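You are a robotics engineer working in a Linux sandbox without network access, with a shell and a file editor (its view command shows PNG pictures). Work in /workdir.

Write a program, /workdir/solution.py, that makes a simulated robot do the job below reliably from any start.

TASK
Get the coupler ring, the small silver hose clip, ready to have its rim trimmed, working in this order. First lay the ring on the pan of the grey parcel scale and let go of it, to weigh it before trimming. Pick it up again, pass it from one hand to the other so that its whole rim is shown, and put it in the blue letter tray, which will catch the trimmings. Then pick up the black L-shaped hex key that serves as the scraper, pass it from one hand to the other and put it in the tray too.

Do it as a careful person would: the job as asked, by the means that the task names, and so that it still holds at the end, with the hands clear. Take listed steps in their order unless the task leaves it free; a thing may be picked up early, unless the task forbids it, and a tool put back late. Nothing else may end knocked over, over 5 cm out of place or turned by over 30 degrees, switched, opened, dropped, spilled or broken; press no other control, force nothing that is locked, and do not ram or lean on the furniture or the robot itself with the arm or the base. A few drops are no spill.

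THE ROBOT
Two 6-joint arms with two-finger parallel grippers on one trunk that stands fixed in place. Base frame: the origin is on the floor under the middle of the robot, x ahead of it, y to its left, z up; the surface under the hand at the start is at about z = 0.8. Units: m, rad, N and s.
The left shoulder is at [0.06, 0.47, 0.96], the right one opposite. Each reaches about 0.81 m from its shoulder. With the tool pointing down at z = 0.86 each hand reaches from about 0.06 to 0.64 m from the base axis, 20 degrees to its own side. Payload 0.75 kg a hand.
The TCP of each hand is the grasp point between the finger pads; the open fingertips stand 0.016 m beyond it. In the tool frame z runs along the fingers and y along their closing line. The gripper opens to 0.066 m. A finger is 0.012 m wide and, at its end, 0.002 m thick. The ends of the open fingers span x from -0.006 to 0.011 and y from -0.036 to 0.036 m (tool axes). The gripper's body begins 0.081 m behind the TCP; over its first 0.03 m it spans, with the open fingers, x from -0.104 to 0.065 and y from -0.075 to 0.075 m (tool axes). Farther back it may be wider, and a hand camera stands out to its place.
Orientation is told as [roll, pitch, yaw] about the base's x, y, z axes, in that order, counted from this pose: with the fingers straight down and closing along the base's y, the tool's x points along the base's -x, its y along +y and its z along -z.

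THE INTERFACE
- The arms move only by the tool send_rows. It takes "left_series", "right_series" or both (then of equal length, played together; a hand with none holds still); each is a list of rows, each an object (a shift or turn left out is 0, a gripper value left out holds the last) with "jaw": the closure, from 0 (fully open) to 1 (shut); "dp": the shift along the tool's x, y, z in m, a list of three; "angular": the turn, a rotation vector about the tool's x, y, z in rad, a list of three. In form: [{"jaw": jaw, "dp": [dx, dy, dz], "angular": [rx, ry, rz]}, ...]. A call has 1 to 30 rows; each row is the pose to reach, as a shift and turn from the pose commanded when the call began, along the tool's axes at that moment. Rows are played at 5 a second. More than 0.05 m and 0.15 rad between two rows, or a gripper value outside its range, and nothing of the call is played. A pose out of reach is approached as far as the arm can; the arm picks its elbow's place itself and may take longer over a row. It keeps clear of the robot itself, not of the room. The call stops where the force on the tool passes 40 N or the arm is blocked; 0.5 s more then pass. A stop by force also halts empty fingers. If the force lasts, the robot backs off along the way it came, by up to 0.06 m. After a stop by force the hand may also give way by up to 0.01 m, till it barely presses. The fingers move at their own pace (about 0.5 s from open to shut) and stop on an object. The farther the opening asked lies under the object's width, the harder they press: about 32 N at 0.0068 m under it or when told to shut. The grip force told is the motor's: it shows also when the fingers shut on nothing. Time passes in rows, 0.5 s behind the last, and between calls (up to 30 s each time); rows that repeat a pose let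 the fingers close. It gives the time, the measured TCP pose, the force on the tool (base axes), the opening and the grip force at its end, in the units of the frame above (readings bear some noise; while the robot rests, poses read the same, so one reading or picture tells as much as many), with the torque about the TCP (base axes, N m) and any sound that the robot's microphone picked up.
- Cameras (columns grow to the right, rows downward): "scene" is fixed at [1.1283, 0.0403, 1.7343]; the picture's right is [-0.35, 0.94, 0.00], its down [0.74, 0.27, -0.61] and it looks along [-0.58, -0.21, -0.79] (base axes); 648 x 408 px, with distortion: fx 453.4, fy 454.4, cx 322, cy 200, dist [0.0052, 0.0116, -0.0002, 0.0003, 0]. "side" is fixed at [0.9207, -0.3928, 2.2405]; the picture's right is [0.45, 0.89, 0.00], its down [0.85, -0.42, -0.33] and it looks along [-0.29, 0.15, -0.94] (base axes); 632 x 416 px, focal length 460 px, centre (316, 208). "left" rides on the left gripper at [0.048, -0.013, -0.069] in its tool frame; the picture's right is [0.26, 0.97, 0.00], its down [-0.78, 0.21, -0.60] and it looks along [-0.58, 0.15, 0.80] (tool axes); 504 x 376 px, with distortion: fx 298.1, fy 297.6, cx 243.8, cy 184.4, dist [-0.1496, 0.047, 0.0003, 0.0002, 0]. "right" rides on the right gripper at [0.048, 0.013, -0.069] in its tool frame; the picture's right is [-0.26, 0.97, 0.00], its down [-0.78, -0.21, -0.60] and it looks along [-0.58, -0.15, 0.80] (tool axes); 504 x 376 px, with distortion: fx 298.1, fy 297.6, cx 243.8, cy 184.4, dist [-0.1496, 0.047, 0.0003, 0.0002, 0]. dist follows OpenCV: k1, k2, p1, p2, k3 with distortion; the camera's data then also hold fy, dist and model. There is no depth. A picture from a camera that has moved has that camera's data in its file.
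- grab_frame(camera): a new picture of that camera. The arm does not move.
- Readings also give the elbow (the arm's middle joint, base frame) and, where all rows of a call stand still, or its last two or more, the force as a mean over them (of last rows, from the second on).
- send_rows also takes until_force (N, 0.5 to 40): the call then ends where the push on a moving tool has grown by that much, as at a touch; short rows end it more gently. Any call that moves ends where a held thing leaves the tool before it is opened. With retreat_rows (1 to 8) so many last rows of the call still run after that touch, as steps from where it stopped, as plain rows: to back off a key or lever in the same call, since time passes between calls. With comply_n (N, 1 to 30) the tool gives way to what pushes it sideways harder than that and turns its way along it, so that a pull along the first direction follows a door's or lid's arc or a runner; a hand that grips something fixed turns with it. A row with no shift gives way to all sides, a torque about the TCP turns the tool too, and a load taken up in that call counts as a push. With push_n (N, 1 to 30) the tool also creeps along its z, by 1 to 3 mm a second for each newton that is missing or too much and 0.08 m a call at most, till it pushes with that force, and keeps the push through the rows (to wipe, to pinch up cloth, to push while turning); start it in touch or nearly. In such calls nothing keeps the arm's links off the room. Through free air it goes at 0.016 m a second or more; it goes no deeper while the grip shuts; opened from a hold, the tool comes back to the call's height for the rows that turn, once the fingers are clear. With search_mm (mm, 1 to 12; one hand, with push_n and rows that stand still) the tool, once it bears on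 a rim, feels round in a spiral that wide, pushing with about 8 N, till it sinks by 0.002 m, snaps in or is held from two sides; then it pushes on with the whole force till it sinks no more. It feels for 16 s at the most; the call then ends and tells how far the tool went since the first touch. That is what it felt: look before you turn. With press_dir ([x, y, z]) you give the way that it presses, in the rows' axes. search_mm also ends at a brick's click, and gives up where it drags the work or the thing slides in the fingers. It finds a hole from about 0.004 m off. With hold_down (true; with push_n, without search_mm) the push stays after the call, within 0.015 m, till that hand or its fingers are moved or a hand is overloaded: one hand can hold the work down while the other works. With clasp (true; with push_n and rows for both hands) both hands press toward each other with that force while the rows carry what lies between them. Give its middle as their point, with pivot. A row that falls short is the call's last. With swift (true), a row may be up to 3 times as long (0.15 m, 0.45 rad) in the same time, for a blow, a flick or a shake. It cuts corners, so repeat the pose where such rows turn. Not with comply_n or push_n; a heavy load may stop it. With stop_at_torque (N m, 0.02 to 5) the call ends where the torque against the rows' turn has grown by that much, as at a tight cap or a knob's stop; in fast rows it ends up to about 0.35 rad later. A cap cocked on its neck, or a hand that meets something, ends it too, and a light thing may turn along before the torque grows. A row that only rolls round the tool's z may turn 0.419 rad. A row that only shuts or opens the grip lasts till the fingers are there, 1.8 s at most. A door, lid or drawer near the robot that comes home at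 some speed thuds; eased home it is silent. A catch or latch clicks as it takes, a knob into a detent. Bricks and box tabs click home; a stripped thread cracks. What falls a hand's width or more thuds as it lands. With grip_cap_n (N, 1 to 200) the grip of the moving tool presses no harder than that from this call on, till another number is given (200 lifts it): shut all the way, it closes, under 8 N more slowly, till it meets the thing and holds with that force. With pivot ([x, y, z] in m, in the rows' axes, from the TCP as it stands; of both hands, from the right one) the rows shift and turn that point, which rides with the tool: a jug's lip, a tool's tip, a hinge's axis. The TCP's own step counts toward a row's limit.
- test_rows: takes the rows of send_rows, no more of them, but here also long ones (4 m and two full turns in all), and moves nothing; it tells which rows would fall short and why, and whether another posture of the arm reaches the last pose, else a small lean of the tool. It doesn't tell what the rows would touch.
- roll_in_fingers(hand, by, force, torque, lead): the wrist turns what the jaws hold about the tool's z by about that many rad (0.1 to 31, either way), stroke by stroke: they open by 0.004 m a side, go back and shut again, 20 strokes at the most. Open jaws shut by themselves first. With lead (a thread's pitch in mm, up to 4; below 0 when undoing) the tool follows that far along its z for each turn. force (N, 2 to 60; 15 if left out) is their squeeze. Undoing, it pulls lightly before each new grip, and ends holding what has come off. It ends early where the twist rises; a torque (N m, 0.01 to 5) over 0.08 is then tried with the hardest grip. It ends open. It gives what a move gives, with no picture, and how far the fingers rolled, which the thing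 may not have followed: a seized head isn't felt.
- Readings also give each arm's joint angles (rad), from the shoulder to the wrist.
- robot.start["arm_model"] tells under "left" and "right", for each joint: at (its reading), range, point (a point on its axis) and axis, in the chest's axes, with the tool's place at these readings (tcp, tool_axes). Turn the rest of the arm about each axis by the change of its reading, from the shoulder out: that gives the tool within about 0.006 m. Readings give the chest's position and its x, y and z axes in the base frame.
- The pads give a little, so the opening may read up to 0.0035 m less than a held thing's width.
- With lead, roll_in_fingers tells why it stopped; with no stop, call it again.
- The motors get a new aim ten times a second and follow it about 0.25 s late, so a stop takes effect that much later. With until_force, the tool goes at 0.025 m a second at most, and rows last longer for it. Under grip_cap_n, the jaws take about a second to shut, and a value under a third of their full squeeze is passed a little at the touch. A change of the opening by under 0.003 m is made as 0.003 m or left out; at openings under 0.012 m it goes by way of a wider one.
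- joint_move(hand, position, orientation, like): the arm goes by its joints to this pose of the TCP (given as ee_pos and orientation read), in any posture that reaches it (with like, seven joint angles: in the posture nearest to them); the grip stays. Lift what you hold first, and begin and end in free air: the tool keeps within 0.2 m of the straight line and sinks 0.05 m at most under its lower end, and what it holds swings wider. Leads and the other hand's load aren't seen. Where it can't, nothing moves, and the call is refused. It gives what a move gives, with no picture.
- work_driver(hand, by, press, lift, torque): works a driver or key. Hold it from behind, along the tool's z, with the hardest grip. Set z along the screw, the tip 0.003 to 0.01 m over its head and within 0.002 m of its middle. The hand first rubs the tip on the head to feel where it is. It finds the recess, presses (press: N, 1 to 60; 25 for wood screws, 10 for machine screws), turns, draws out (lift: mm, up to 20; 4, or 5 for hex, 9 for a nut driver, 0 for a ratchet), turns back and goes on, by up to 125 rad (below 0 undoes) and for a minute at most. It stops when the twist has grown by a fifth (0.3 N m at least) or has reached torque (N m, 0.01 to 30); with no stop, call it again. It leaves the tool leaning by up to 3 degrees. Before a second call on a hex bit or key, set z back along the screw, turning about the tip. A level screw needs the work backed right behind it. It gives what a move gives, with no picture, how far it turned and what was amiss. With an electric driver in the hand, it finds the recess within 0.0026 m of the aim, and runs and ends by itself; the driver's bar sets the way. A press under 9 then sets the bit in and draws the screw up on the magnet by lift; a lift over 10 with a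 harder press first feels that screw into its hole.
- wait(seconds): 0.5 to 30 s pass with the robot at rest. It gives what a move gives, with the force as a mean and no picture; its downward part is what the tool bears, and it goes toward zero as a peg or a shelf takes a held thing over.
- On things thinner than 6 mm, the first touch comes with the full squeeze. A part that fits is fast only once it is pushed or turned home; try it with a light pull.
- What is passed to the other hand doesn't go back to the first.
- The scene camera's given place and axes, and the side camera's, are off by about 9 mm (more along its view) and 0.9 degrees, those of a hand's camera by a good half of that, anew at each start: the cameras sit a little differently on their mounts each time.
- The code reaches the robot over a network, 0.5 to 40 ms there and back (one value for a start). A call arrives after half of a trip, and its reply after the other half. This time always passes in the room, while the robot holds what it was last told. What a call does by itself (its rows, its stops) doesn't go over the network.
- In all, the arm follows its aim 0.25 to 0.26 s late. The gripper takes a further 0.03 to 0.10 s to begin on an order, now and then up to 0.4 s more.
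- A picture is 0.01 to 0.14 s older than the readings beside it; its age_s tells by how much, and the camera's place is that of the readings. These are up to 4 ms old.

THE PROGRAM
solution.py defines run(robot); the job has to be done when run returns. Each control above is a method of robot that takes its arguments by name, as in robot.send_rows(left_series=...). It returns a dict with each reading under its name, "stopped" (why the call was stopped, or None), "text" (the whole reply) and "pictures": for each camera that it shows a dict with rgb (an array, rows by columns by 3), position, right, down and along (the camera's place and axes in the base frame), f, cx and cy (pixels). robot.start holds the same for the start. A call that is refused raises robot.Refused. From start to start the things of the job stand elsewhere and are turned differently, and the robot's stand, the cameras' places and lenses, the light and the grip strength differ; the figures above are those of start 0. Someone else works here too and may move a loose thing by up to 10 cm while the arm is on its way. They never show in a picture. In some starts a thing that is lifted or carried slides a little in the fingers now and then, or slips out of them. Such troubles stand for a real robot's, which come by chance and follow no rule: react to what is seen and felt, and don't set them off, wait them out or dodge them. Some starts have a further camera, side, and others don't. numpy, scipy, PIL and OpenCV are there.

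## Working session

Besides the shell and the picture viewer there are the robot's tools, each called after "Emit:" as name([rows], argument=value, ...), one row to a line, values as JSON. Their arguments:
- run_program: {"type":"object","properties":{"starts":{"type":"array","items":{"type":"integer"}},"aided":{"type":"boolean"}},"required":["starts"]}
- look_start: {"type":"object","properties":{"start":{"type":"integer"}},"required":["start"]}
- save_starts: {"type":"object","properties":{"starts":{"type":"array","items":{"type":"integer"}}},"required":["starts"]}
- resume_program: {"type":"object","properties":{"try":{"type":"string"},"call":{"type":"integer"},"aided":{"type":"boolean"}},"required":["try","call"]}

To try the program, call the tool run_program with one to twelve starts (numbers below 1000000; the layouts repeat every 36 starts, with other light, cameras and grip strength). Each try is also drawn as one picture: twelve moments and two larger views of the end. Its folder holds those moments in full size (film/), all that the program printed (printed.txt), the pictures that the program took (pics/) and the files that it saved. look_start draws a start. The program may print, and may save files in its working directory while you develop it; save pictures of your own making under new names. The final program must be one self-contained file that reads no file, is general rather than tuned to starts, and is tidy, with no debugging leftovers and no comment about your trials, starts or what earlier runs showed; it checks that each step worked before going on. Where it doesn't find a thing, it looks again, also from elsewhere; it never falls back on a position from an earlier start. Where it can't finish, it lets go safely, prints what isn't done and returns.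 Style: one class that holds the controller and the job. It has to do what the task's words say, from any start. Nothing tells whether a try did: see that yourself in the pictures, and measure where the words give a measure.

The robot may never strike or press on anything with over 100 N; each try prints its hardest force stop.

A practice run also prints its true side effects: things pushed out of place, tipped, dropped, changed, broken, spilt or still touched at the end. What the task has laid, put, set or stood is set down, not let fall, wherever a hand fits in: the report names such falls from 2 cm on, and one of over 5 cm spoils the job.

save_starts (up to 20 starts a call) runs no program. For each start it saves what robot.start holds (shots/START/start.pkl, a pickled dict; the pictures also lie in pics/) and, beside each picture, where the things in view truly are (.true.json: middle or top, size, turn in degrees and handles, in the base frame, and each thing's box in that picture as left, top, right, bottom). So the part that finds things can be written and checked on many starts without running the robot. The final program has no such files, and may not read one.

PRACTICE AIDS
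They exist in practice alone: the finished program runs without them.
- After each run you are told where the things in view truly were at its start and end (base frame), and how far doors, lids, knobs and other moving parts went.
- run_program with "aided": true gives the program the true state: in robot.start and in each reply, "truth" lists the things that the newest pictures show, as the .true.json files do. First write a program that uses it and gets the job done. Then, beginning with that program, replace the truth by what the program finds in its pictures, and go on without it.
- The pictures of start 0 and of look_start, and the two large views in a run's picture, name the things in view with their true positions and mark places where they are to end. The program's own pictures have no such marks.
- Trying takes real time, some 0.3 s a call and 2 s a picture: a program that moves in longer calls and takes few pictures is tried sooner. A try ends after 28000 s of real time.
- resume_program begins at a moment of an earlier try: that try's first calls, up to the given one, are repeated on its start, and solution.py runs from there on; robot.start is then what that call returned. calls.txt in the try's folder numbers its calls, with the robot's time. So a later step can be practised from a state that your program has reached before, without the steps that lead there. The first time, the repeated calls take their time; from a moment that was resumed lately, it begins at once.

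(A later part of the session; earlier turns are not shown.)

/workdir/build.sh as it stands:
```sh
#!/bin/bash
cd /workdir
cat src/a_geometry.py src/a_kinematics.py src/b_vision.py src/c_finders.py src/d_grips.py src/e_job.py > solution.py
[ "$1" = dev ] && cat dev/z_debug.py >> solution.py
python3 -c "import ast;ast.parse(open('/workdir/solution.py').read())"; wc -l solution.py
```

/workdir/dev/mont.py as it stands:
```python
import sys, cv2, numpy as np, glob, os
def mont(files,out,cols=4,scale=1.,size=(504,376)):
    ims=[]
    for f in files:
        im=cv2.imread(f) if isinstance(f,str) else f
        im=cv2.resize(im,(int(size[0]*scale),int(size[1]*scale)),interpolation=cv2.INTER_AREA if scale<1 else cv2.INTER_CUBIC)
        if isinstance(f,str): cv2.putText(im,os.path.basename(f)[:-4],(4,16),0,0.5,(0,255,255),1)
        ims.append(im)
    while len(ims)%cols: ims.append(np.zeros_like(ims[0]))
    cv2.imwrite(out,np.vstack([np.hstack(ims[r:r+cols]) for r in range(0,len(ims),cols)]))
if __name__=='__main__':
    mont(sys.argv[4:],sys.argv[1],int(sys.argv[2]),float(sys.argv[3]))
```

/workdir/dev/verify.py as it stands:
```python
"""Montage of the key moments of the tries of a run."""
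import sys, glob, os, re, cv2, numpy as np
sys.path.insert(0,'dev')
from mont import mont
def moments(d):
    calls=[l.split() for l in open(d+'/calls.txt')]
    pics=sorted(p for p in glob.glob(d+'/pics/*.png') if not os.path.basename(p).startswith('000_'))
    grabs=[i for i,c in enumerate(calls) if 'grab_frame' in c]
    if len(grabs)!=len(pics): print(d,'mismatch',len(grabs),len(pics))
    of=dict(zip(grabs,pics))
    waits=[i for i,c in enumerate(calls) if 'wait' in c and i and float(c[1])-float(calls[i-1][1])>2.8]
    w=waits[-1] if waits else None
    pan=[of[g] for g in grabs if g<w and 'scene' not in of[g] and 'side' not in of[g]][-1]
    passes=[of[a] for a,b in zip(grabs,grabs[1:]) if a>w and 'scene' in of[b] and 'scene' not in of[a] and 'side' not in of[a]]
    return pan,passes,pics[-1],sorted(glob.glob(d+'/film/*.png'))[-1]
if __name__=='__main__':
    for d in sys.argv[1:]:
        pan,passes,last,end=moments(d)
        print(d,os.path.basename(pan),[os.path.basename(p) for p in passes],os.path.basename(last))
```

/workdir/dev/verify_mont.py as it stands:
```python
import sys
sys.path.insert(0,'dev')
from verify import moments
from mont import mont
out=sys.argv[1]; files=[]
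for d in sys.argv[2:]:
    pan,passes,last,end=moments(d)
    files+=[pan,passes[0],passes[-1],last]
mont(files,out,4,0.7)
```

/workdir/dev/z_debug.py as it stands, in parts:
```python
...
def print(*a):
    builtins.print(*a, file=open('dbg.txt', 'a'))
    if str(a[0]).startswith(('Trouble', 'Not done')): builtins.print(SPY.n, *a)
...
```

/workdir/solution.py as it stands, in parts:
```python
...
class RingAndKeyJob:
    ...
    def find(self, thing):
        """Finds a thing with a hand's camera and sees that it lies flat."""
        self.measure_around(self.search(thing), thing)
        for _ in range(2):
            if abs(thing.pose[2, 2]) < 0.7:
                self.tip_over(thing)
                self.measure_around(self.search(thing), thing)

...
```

```bash
cd /workdir && python3 dev/verify.py runs/043_*; python3 dev/verify_mont.py v/a.png runs/043_start{1082,1085,1088,1091}; python3 dev/verify_mont.py v/b.png runs/043_start{1094,1097,1100,1103}; python3 dev/verify_mont.py v/c.png runs/043_start{1106,1109,1112,1115}
```

```text
runs/043_start1082 074_right.png ['116_right.png', '259_right.png'] 292_right.png
runs/043_start1085 079_right.png ['122_right.png', '191_right.png'] 221_right.png
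runs/043_start1088 073_right.png ['113_right.png', '215_right.png', '288_right.png'] 313_right.png
runs/043_start1091 072_right.png ['125_right.png', '200_right.png'] 230_right.png
runs/043_start1094 086_left.png ['125_left.png', '231_left.png'] 259_left.png
runs/043_start1097 069_right.png ['114_right.png', '197_right.png', '257_right.png'] 284_right.png
runs/043_start1100 126_right.png ['171_right.png', '272_right.png'] 305_right.png
runs/043_start1103 079_left.png ['115_left.png', '226_left.png'] 254_left.png
runs/043_start1106 078_left.png ['117_left.png', '221_left.png'] 249_left.png
runs/043_start1109 081_left.png ['149_left.png', '256_left.png'] 281_left.png
runs/043_start1112 064_right.png ['116_right.png', '184_right.png'] 216_right.png
runs/043_start1115 077_right.png ['115_left.png', '181_left.png'] 208_left.png
```

View /workdir/v/a.png

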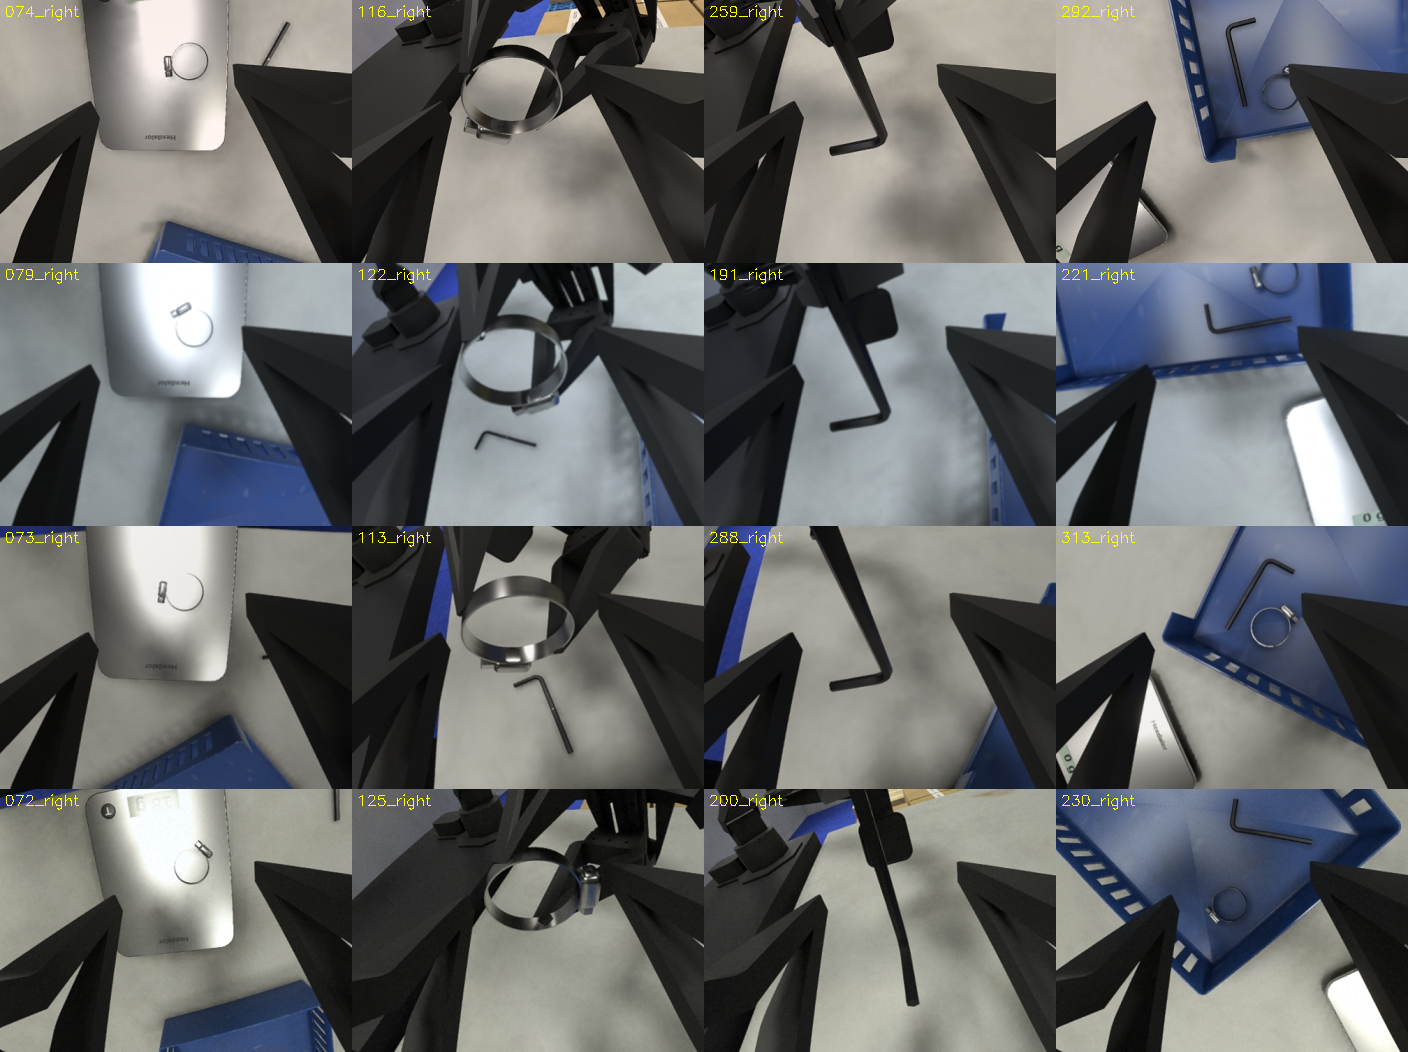

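View /workdir/v/b.png

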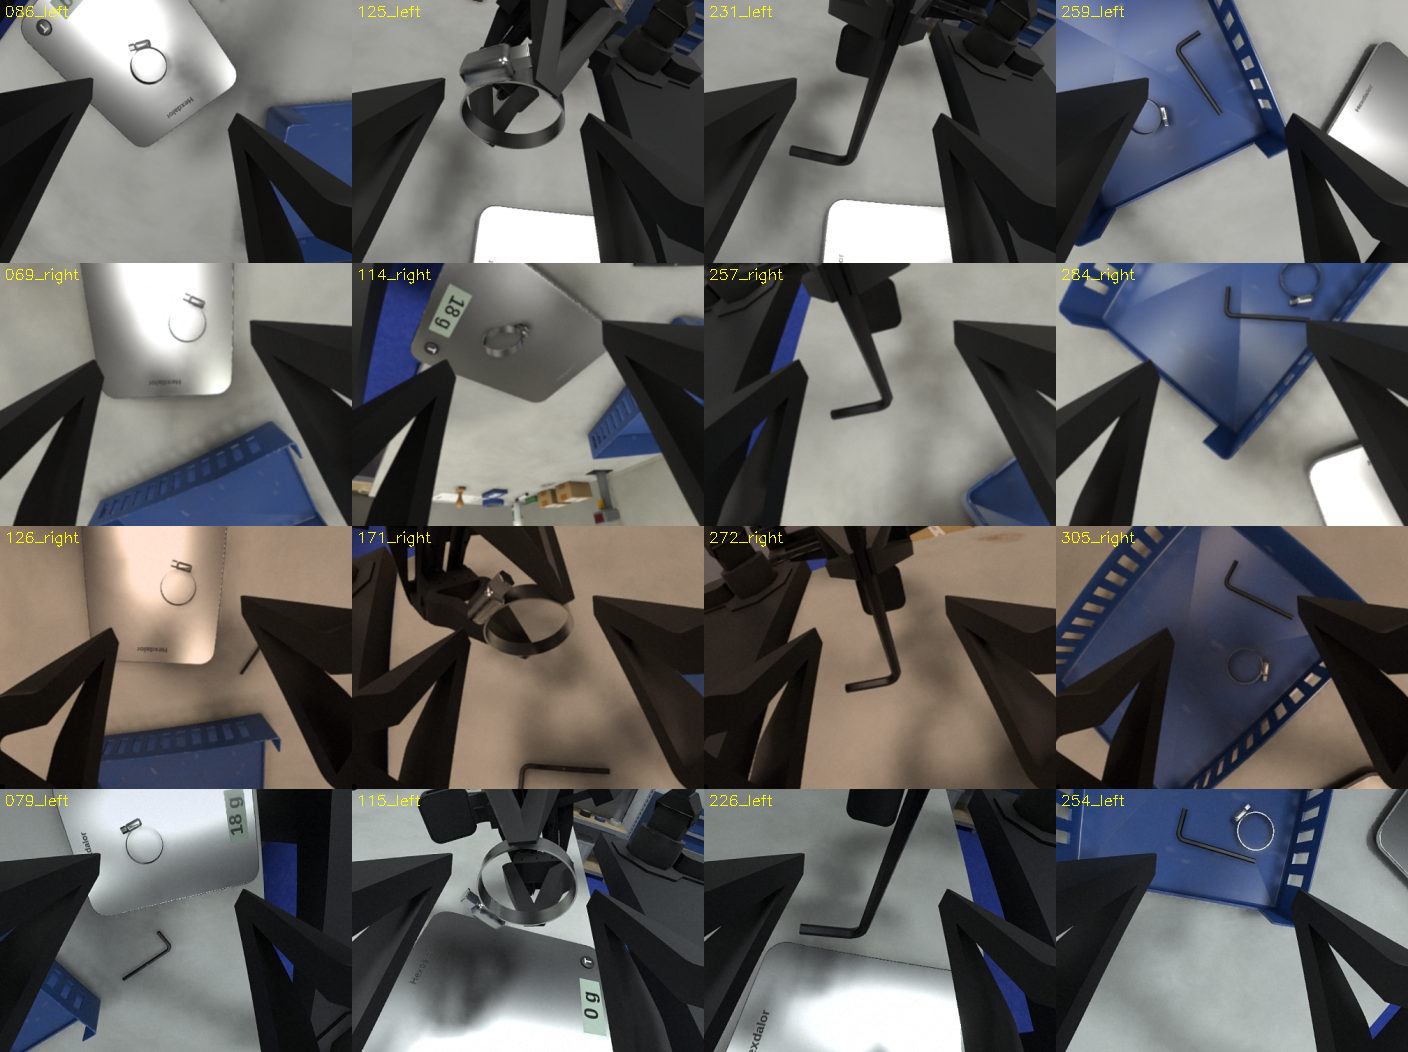

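View /workdir/v/c.png

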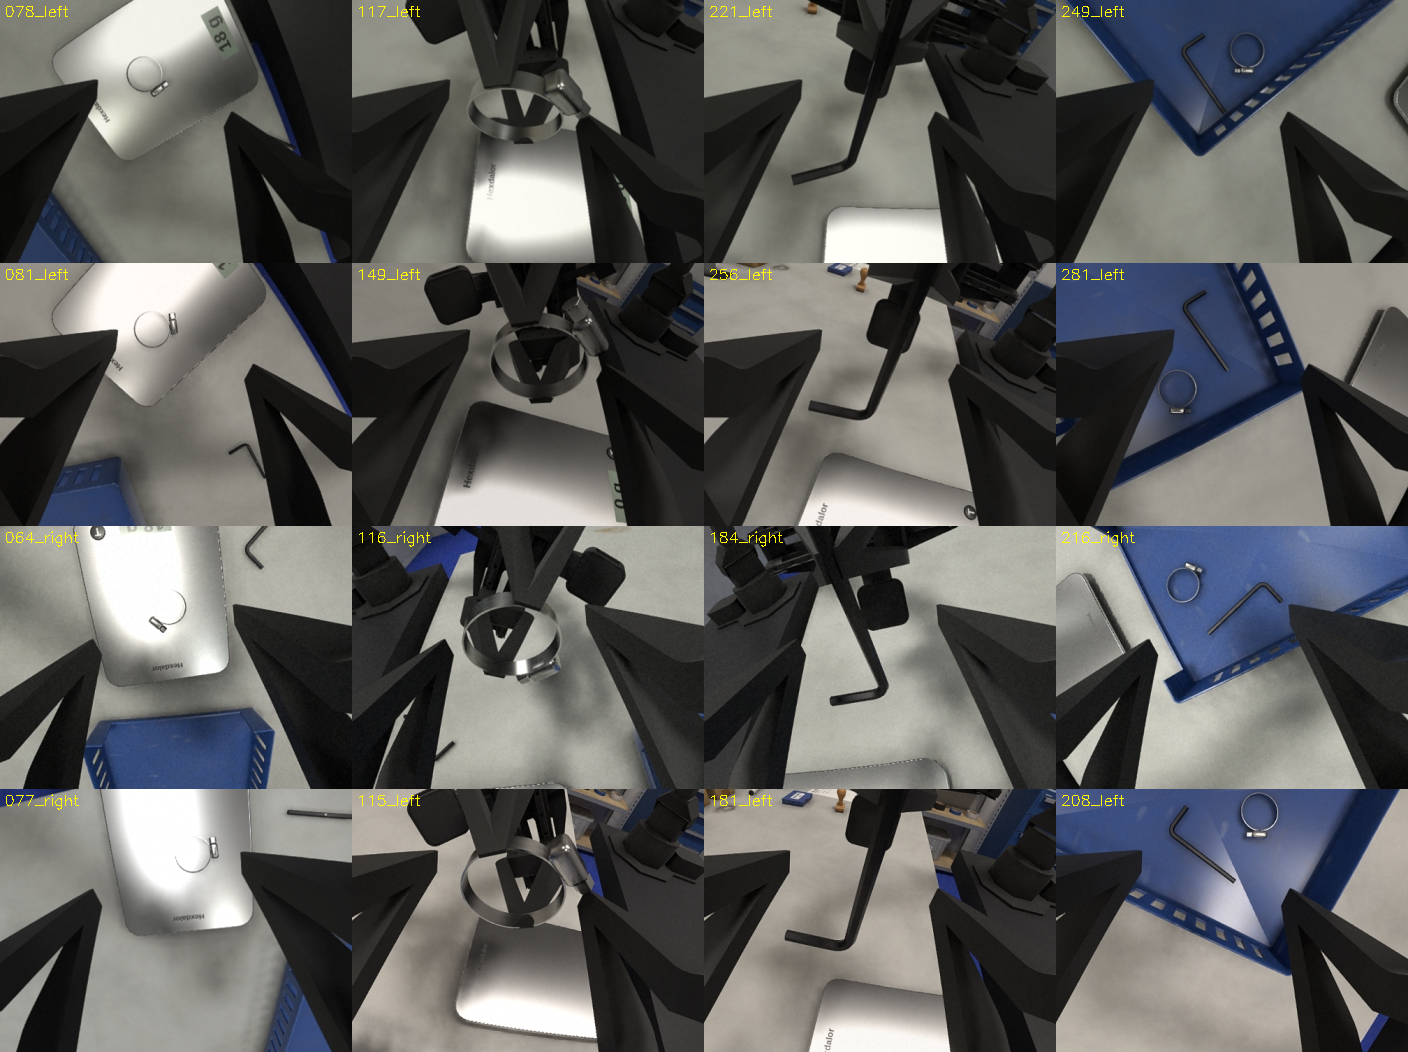

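```bash
cd /workdir && for s in 1082 1094 1097 1100; do echo "== $s"; awk '{n[NR]=$1; t[NR]=$2; k[NR]=$4} END{for(i=4;i<=NR;i++) if(k[i]=="joint_move") printf "call %s (t %s; next %s)  ", n[i-1], t[i-1], k[i+1]; print ""}' runs/043_start$s/calls.txt; done; ls runs/043_start1088/pics/*.png | xargs -n1 basename | sed -n '34,80p' | tr '\n' ' '
```

```text
== 1082
call 56 (t 98.1; next send_rows)  call 113 (t 193.6; next send_rows)  call 115 (t 195.7; next send_rows)  call 244 (t 410.2; next send_rows)  call 248 (t 417.9; next send_rows)  
== 1094
call 148 (t 243.8; next send_rows)  
== 1097
call 78 (t 133.0; next wait)  call 150 (t 267.1; next send_rows)  
== 1100
call 56 (t 120.2; next wait)  call 61 (t 131.0; next send_rows)  call 101 (t 189.7; next send_rows)  call 128 (t 232.5; next send_rows)  call 130 (t 234.5; next send_rows)  call 181 (t 320.0; next send_rows)  
121_scene.png 124_right.png 145_right.png 148_right.png 153_left.png 158_left.png 161_left.png 179_left.png 182_left.png 184_left.png 187_left.png 205_right.png 215_right.png 237_scene.png 239_right.png 240_right.png 242_right.png 244_right.png 249_left.png 251_left.png 253_left.png 255_left.png 258_left.png 260_left.png 263_left.png 280_right.png 283_right.png 286_right.png 288_right.png 294_scene.png 311_right.png 312_right.png 313_right.png 
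```

```bash
cd /workdir && P=runs/043_start1088/pics; python3 dev/mont.py v/a.png 4 0.7 runs/043_start1097/pics/{197,2[0][0-9]}_right.png $P/{187_left,205_right,215_right,237_scene,263_left,280_right}.png; ls runs/043_start1097/pics/*.png | xargs -n1 basename | sed -n '22,52p' | tr '\n' ' '; cat > /tmp/probe.py <<'EOF'
def run(robot):
    s = robot.start
    print(s['text'][:s['text'].find('clock:')][:300])
    for h in ('left', 'right'):
        print(h, s[h + '_ee_pos'], s[h + '_wrist_force'], s[h + '_joint angles'])
EOF
cp /tmp/probe.py solution.py
```

```text
069_right.png 072_right.png 079_left.png 081_left.png 083_left.png 105_right.png 108_right.png 111_right.png 114_right.png 116_scene.png 117_scene.png 118_scene.png 120_right.png 122_right.png 125_right.png 129_left.png 132_left.png 134_left.png 138_right.png 140_right.png 142_right.png 145_right.png 154_right.png 156_right.png 161_left.png 163_left.png 165_left.png 185_left.png 188_left.png 193_right.png 195_right.png 
```

View /workdir/v/a.png

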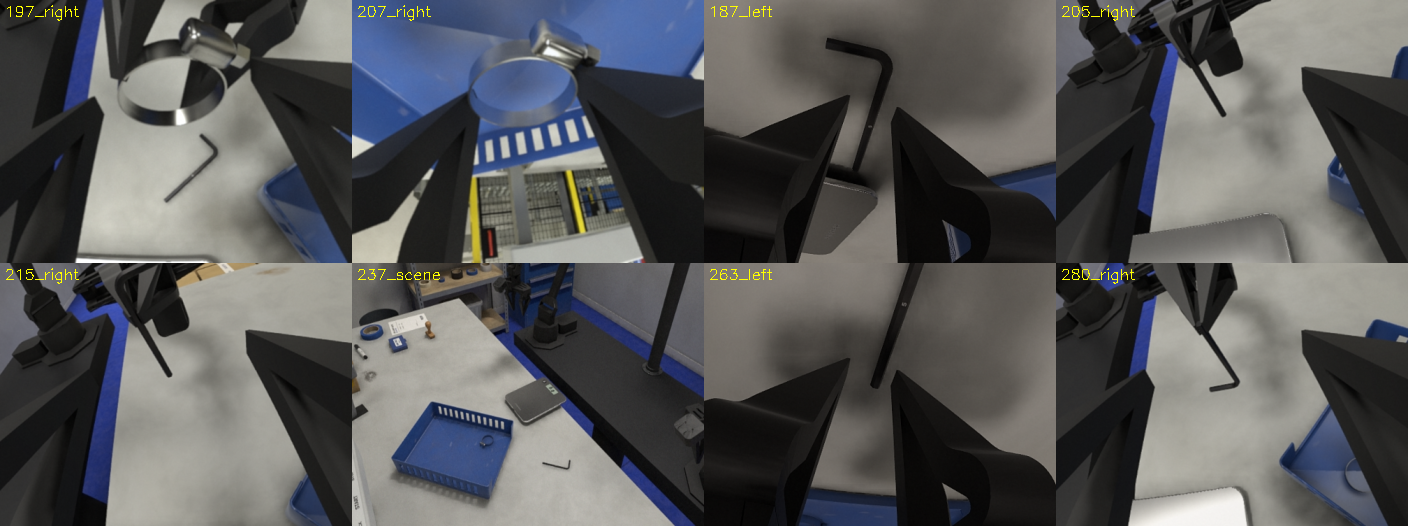

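Emit:
resume_program(try="043_start1082", call=56)

```text
start 1082: the program ran to its end; ended at 98 s after 0 calls; force stops 1, the hardest at 40 N; side effects: none; picture: runs/044_start1082/film.png
truly, at the start (base frame, m): hose clip middle [0.297, 0.11, 0.806], turned -118.0 degrees; parcel scale pan top [0.343, -0.254, 0.818], turned -90.0 degrees; rack letter tray top [0.748, -0.145, 0.804], turned -22.0 degrees; hex key middle [0.327, -0.105, 0.802], turned -28.0 degrees; parcel scale middle [0.325, -0.254, 0.809], turned -90.0 degrees; parcel scale tare button middle [0.239, -0.309, 0.819], slid to -0.0 (shut 0.0, open 0.002)
truly, at the end (base frame, m): hose clip middle [0.321, -0.218, 0.824], turned 4.0 degrees; parcel scale pan top [0.343, -0.254, 0.818], turned -90.0 degrees; rack letter tray top [0.748, -0.145, 0.804], turned -22.0 degrees; hex key middle [0.327, -0.105, 0.802], turned -28.0 degrees; parcel scale middle [0.325, -0.254, 0.809], turned -90.0 degrees; parcel scale tare button middle [0.239, -0.309, 0.819], slid to -0.0 (shut 0.0, open 0.002)
truly, parts that move: parcel scale tare button slides from 0 (shut) to 2 (open) mm: -0 at the start, -0 to -0 on the way, -0 at the end; station stop button slides from 0 (shut) to 4 (open) mm: -0 at the start, -0 to -0 on the way, -0 at the end; station start button slides from 0 (shut) to 4 (open) mm: -0 at the start, -0 to -0 on the way, -0 at the end; station emergency stop slides from 0 (shut) to 7 (open) mm: 0 at the start, 0 to 0 on the way, 0 at the end; direction switch turns from 0 (shut) to 90 (open) degrees: 0 at the start, 0 to 0 on the way, 0 at the end

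left [0.3116, -0.1837, 0.9166] [-1.0, 4.9, -1.3] [1.213, 0.922, 0.0, 0.724, -0.045, 0.812, 0.045]
right [0.248, -0.4405, 1.0318] [1.8, -0.1, -0.6] [0.157, -0.576, 0.0, 2.189, -0.002, 1.51, -0.038]
```

Emit:
resume_program(try="043_start1082", call=113)

```text
start 1082: the program ran to its end; ended at 194 s after 0 calls; force stops 2, the hardest at 40 N; side effects: none; picture: runs/045_start1082/film.png
truly, at the start (base frame, m): hose clip middle [0.297, 0.11, 0.806], turned -118.0 degrees; parcel scale pan top [0.343, -0.254, 0.818], turned -90.0 degrees; rack letter tray top [0.748, -0.145, 0.804], turned -22.0 degrees; hex key middle [0.327, -0.105, 0.802], turned -28.0 degrees; parcel scale middle [0.325, -0.254, 0.809], turned -90.0 degrees; parcel scale tare button middle [0.239, -0.309, 0.819], slid to -0.0 (shut 0.0, open 0.002)
truly, at the end (base frame, m): hose clip middle [0.671, -0.242, 0.809], turned -57.0 degrees; parcel scale pan top [0.343, -0.254, 0.818], turned -90.0 degrees; rack letter tray top [0.748, -0.145, 0.804], turned -22.0 degrees; hex key middle [0.327, -0.105, 0.802], turned -28.0 degrees; letter tray middle [0.748, -0.145, 0.832], turned -22.0 degrees; parcel scale middle [0.325, -0.254, 0.809], turned -90.0 degrees; station stop button middle [0.971, -0.24, 1.048], slid to -0.0 (shut 0.0, open 0.004); station start button middle [0.971, -0.17, 1.048], slid to -0.0 (shut 0.0, open 0.004); station emergency stop middle [0.971, -0.311, 1.068], slid to 0.0 (shut 0.0, open 0.007); direction switch middle [0.971, -0.099, 1.051], turned to 0.0 degrees (shut 0.0, open 90.0); parcel scale tare button middle [0.239, -0.309, 0.819], slid to -0.0 (shut 0.0, open 0.002); main switch middle [0.971, -0.029, 1.051], turned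 to 90.0 degrees (shut 0.0, open 90.0)
truly, parts that move: parcel scale tare button slides from 0 (shut) to 2 (open) mm: -0 at the start, -0 to -0 on the way, -0 at the end; station start button slides from 0 (shut) to 4 (open) mm: -0 at the start, -0 to -0 on the way, -0 at the end; direction switch turns from 0 (shut) to 90 (open) degrees: 0 at the start, 0 to 0 on the way, 0 at the end; station stop button slides from 0 (shut) to 4 (open) mm: -0 at the start, -0 to -0 on the way, -0 at the end; main switch turns from 0 (shut) to 90 (open) degrees: 90 at the start, 90 to 90 on the way, 90 at the end; station emergency stop slides from 0 (shut) to 7 (open) mm: 0 at the start, 0 to 0 on the way, 0 at the end

left [0.2471, 0.4415, 1.0364] [1.5, -0.4, 2.1] [0.157, -0.59, 0.0, 2.182, -0.005, 1.517, -0.044]
right [0.6422, -0.2546, 0.9027] [-25.5, -6.6, -5.5] [0.229, 0.913, 0.0, 0.707, 0.414, 1.311, -1.031]
```

```bash
cd /workdir && ./build.sh && md5sum solution.py runs/038_start1080/solution.py runs/039_start1081/solution.py runs/043_start1115/solution.py && grep -c "^class " solution.py && grep -n -i "truth\|pickle\|open(\|imwrite\|debug\|trial\|start [0-9]" solution.py; sed -n 1,22p solution.py
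R="runs/038_*/printed.txt runs/039_*/printed.txt runs/043_*/printed.txt"
echo "tries: $(ls $R | wc -l), finished: $(grep -l 'Done: checking the tray' $R | wc -l), not done: $(grep -l 'Not done' $R | wc -l)"
echo "slips: $(cat $R | grep -c slipped) in $(grep -l slipped $R | wc -l) tries"
cat $R | grep Trouble | sed 's/.*: the/the/; s/ring\|key/X/g; s/left\|right/H/' | sort | uniq -c
```

```text
1687 solution.py
e00feb24ae35d558d56ee58cde74b83d  solution.py
e00feb24ae35d558d56ee58cde74b83d  runs/038_start1080/solution.py
e00feb24ae35d558d56ee58cde74b83d  runs/039_start1081/solution.py
e00feb24ae35d558d56ee58cde74b83d  runs/043_start1115/solution.py
1
"""Weighs the hose clip, then passes it and the hex key from hand to hand into the letter tray.

Poses are 4x4 matrices in the base frame; units are m, rad, N and s. The fixed camera gives rough
places, and each hand's own camera guides its fingers over the last centimetres.
"""
from itertools import product
from types import SimpleNamespace

import cv2
import numpy as np
from scipy.ndimage import binary_erosion, binary_fill_holes, gaussian_filter1d, map_coordinates
from scipy.spatial import cKDTree
from scipy.spatial.transform import Rotation

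HANDS = ("left", "right")
OTHER = {"left": "right", "right": "left"}
SIDE = {"left": 1, "right": -1}
UP = np.array([0.0, 0.0, 1.0])

# The arms.
SHOULDER = {"left": np.array([0.06, 0.47, 0.96]), "right": np.array([0.06, -0.47, 0.96])}
UPPER_ARM, FOREARM, WRIST_TO_TCP = 0.3059, 0.3, 0.1997
tries: 36, finished: 36, not done: 0
slips: 15 in 11 tries
      2 the H hand can't get at the X
      2 the H hand doesn't see the X in the other hand
      1 the X hasn't come to lie in its place at the scale
      9 the X is no longer where it was
     15 the X slipped out of the H hand
```

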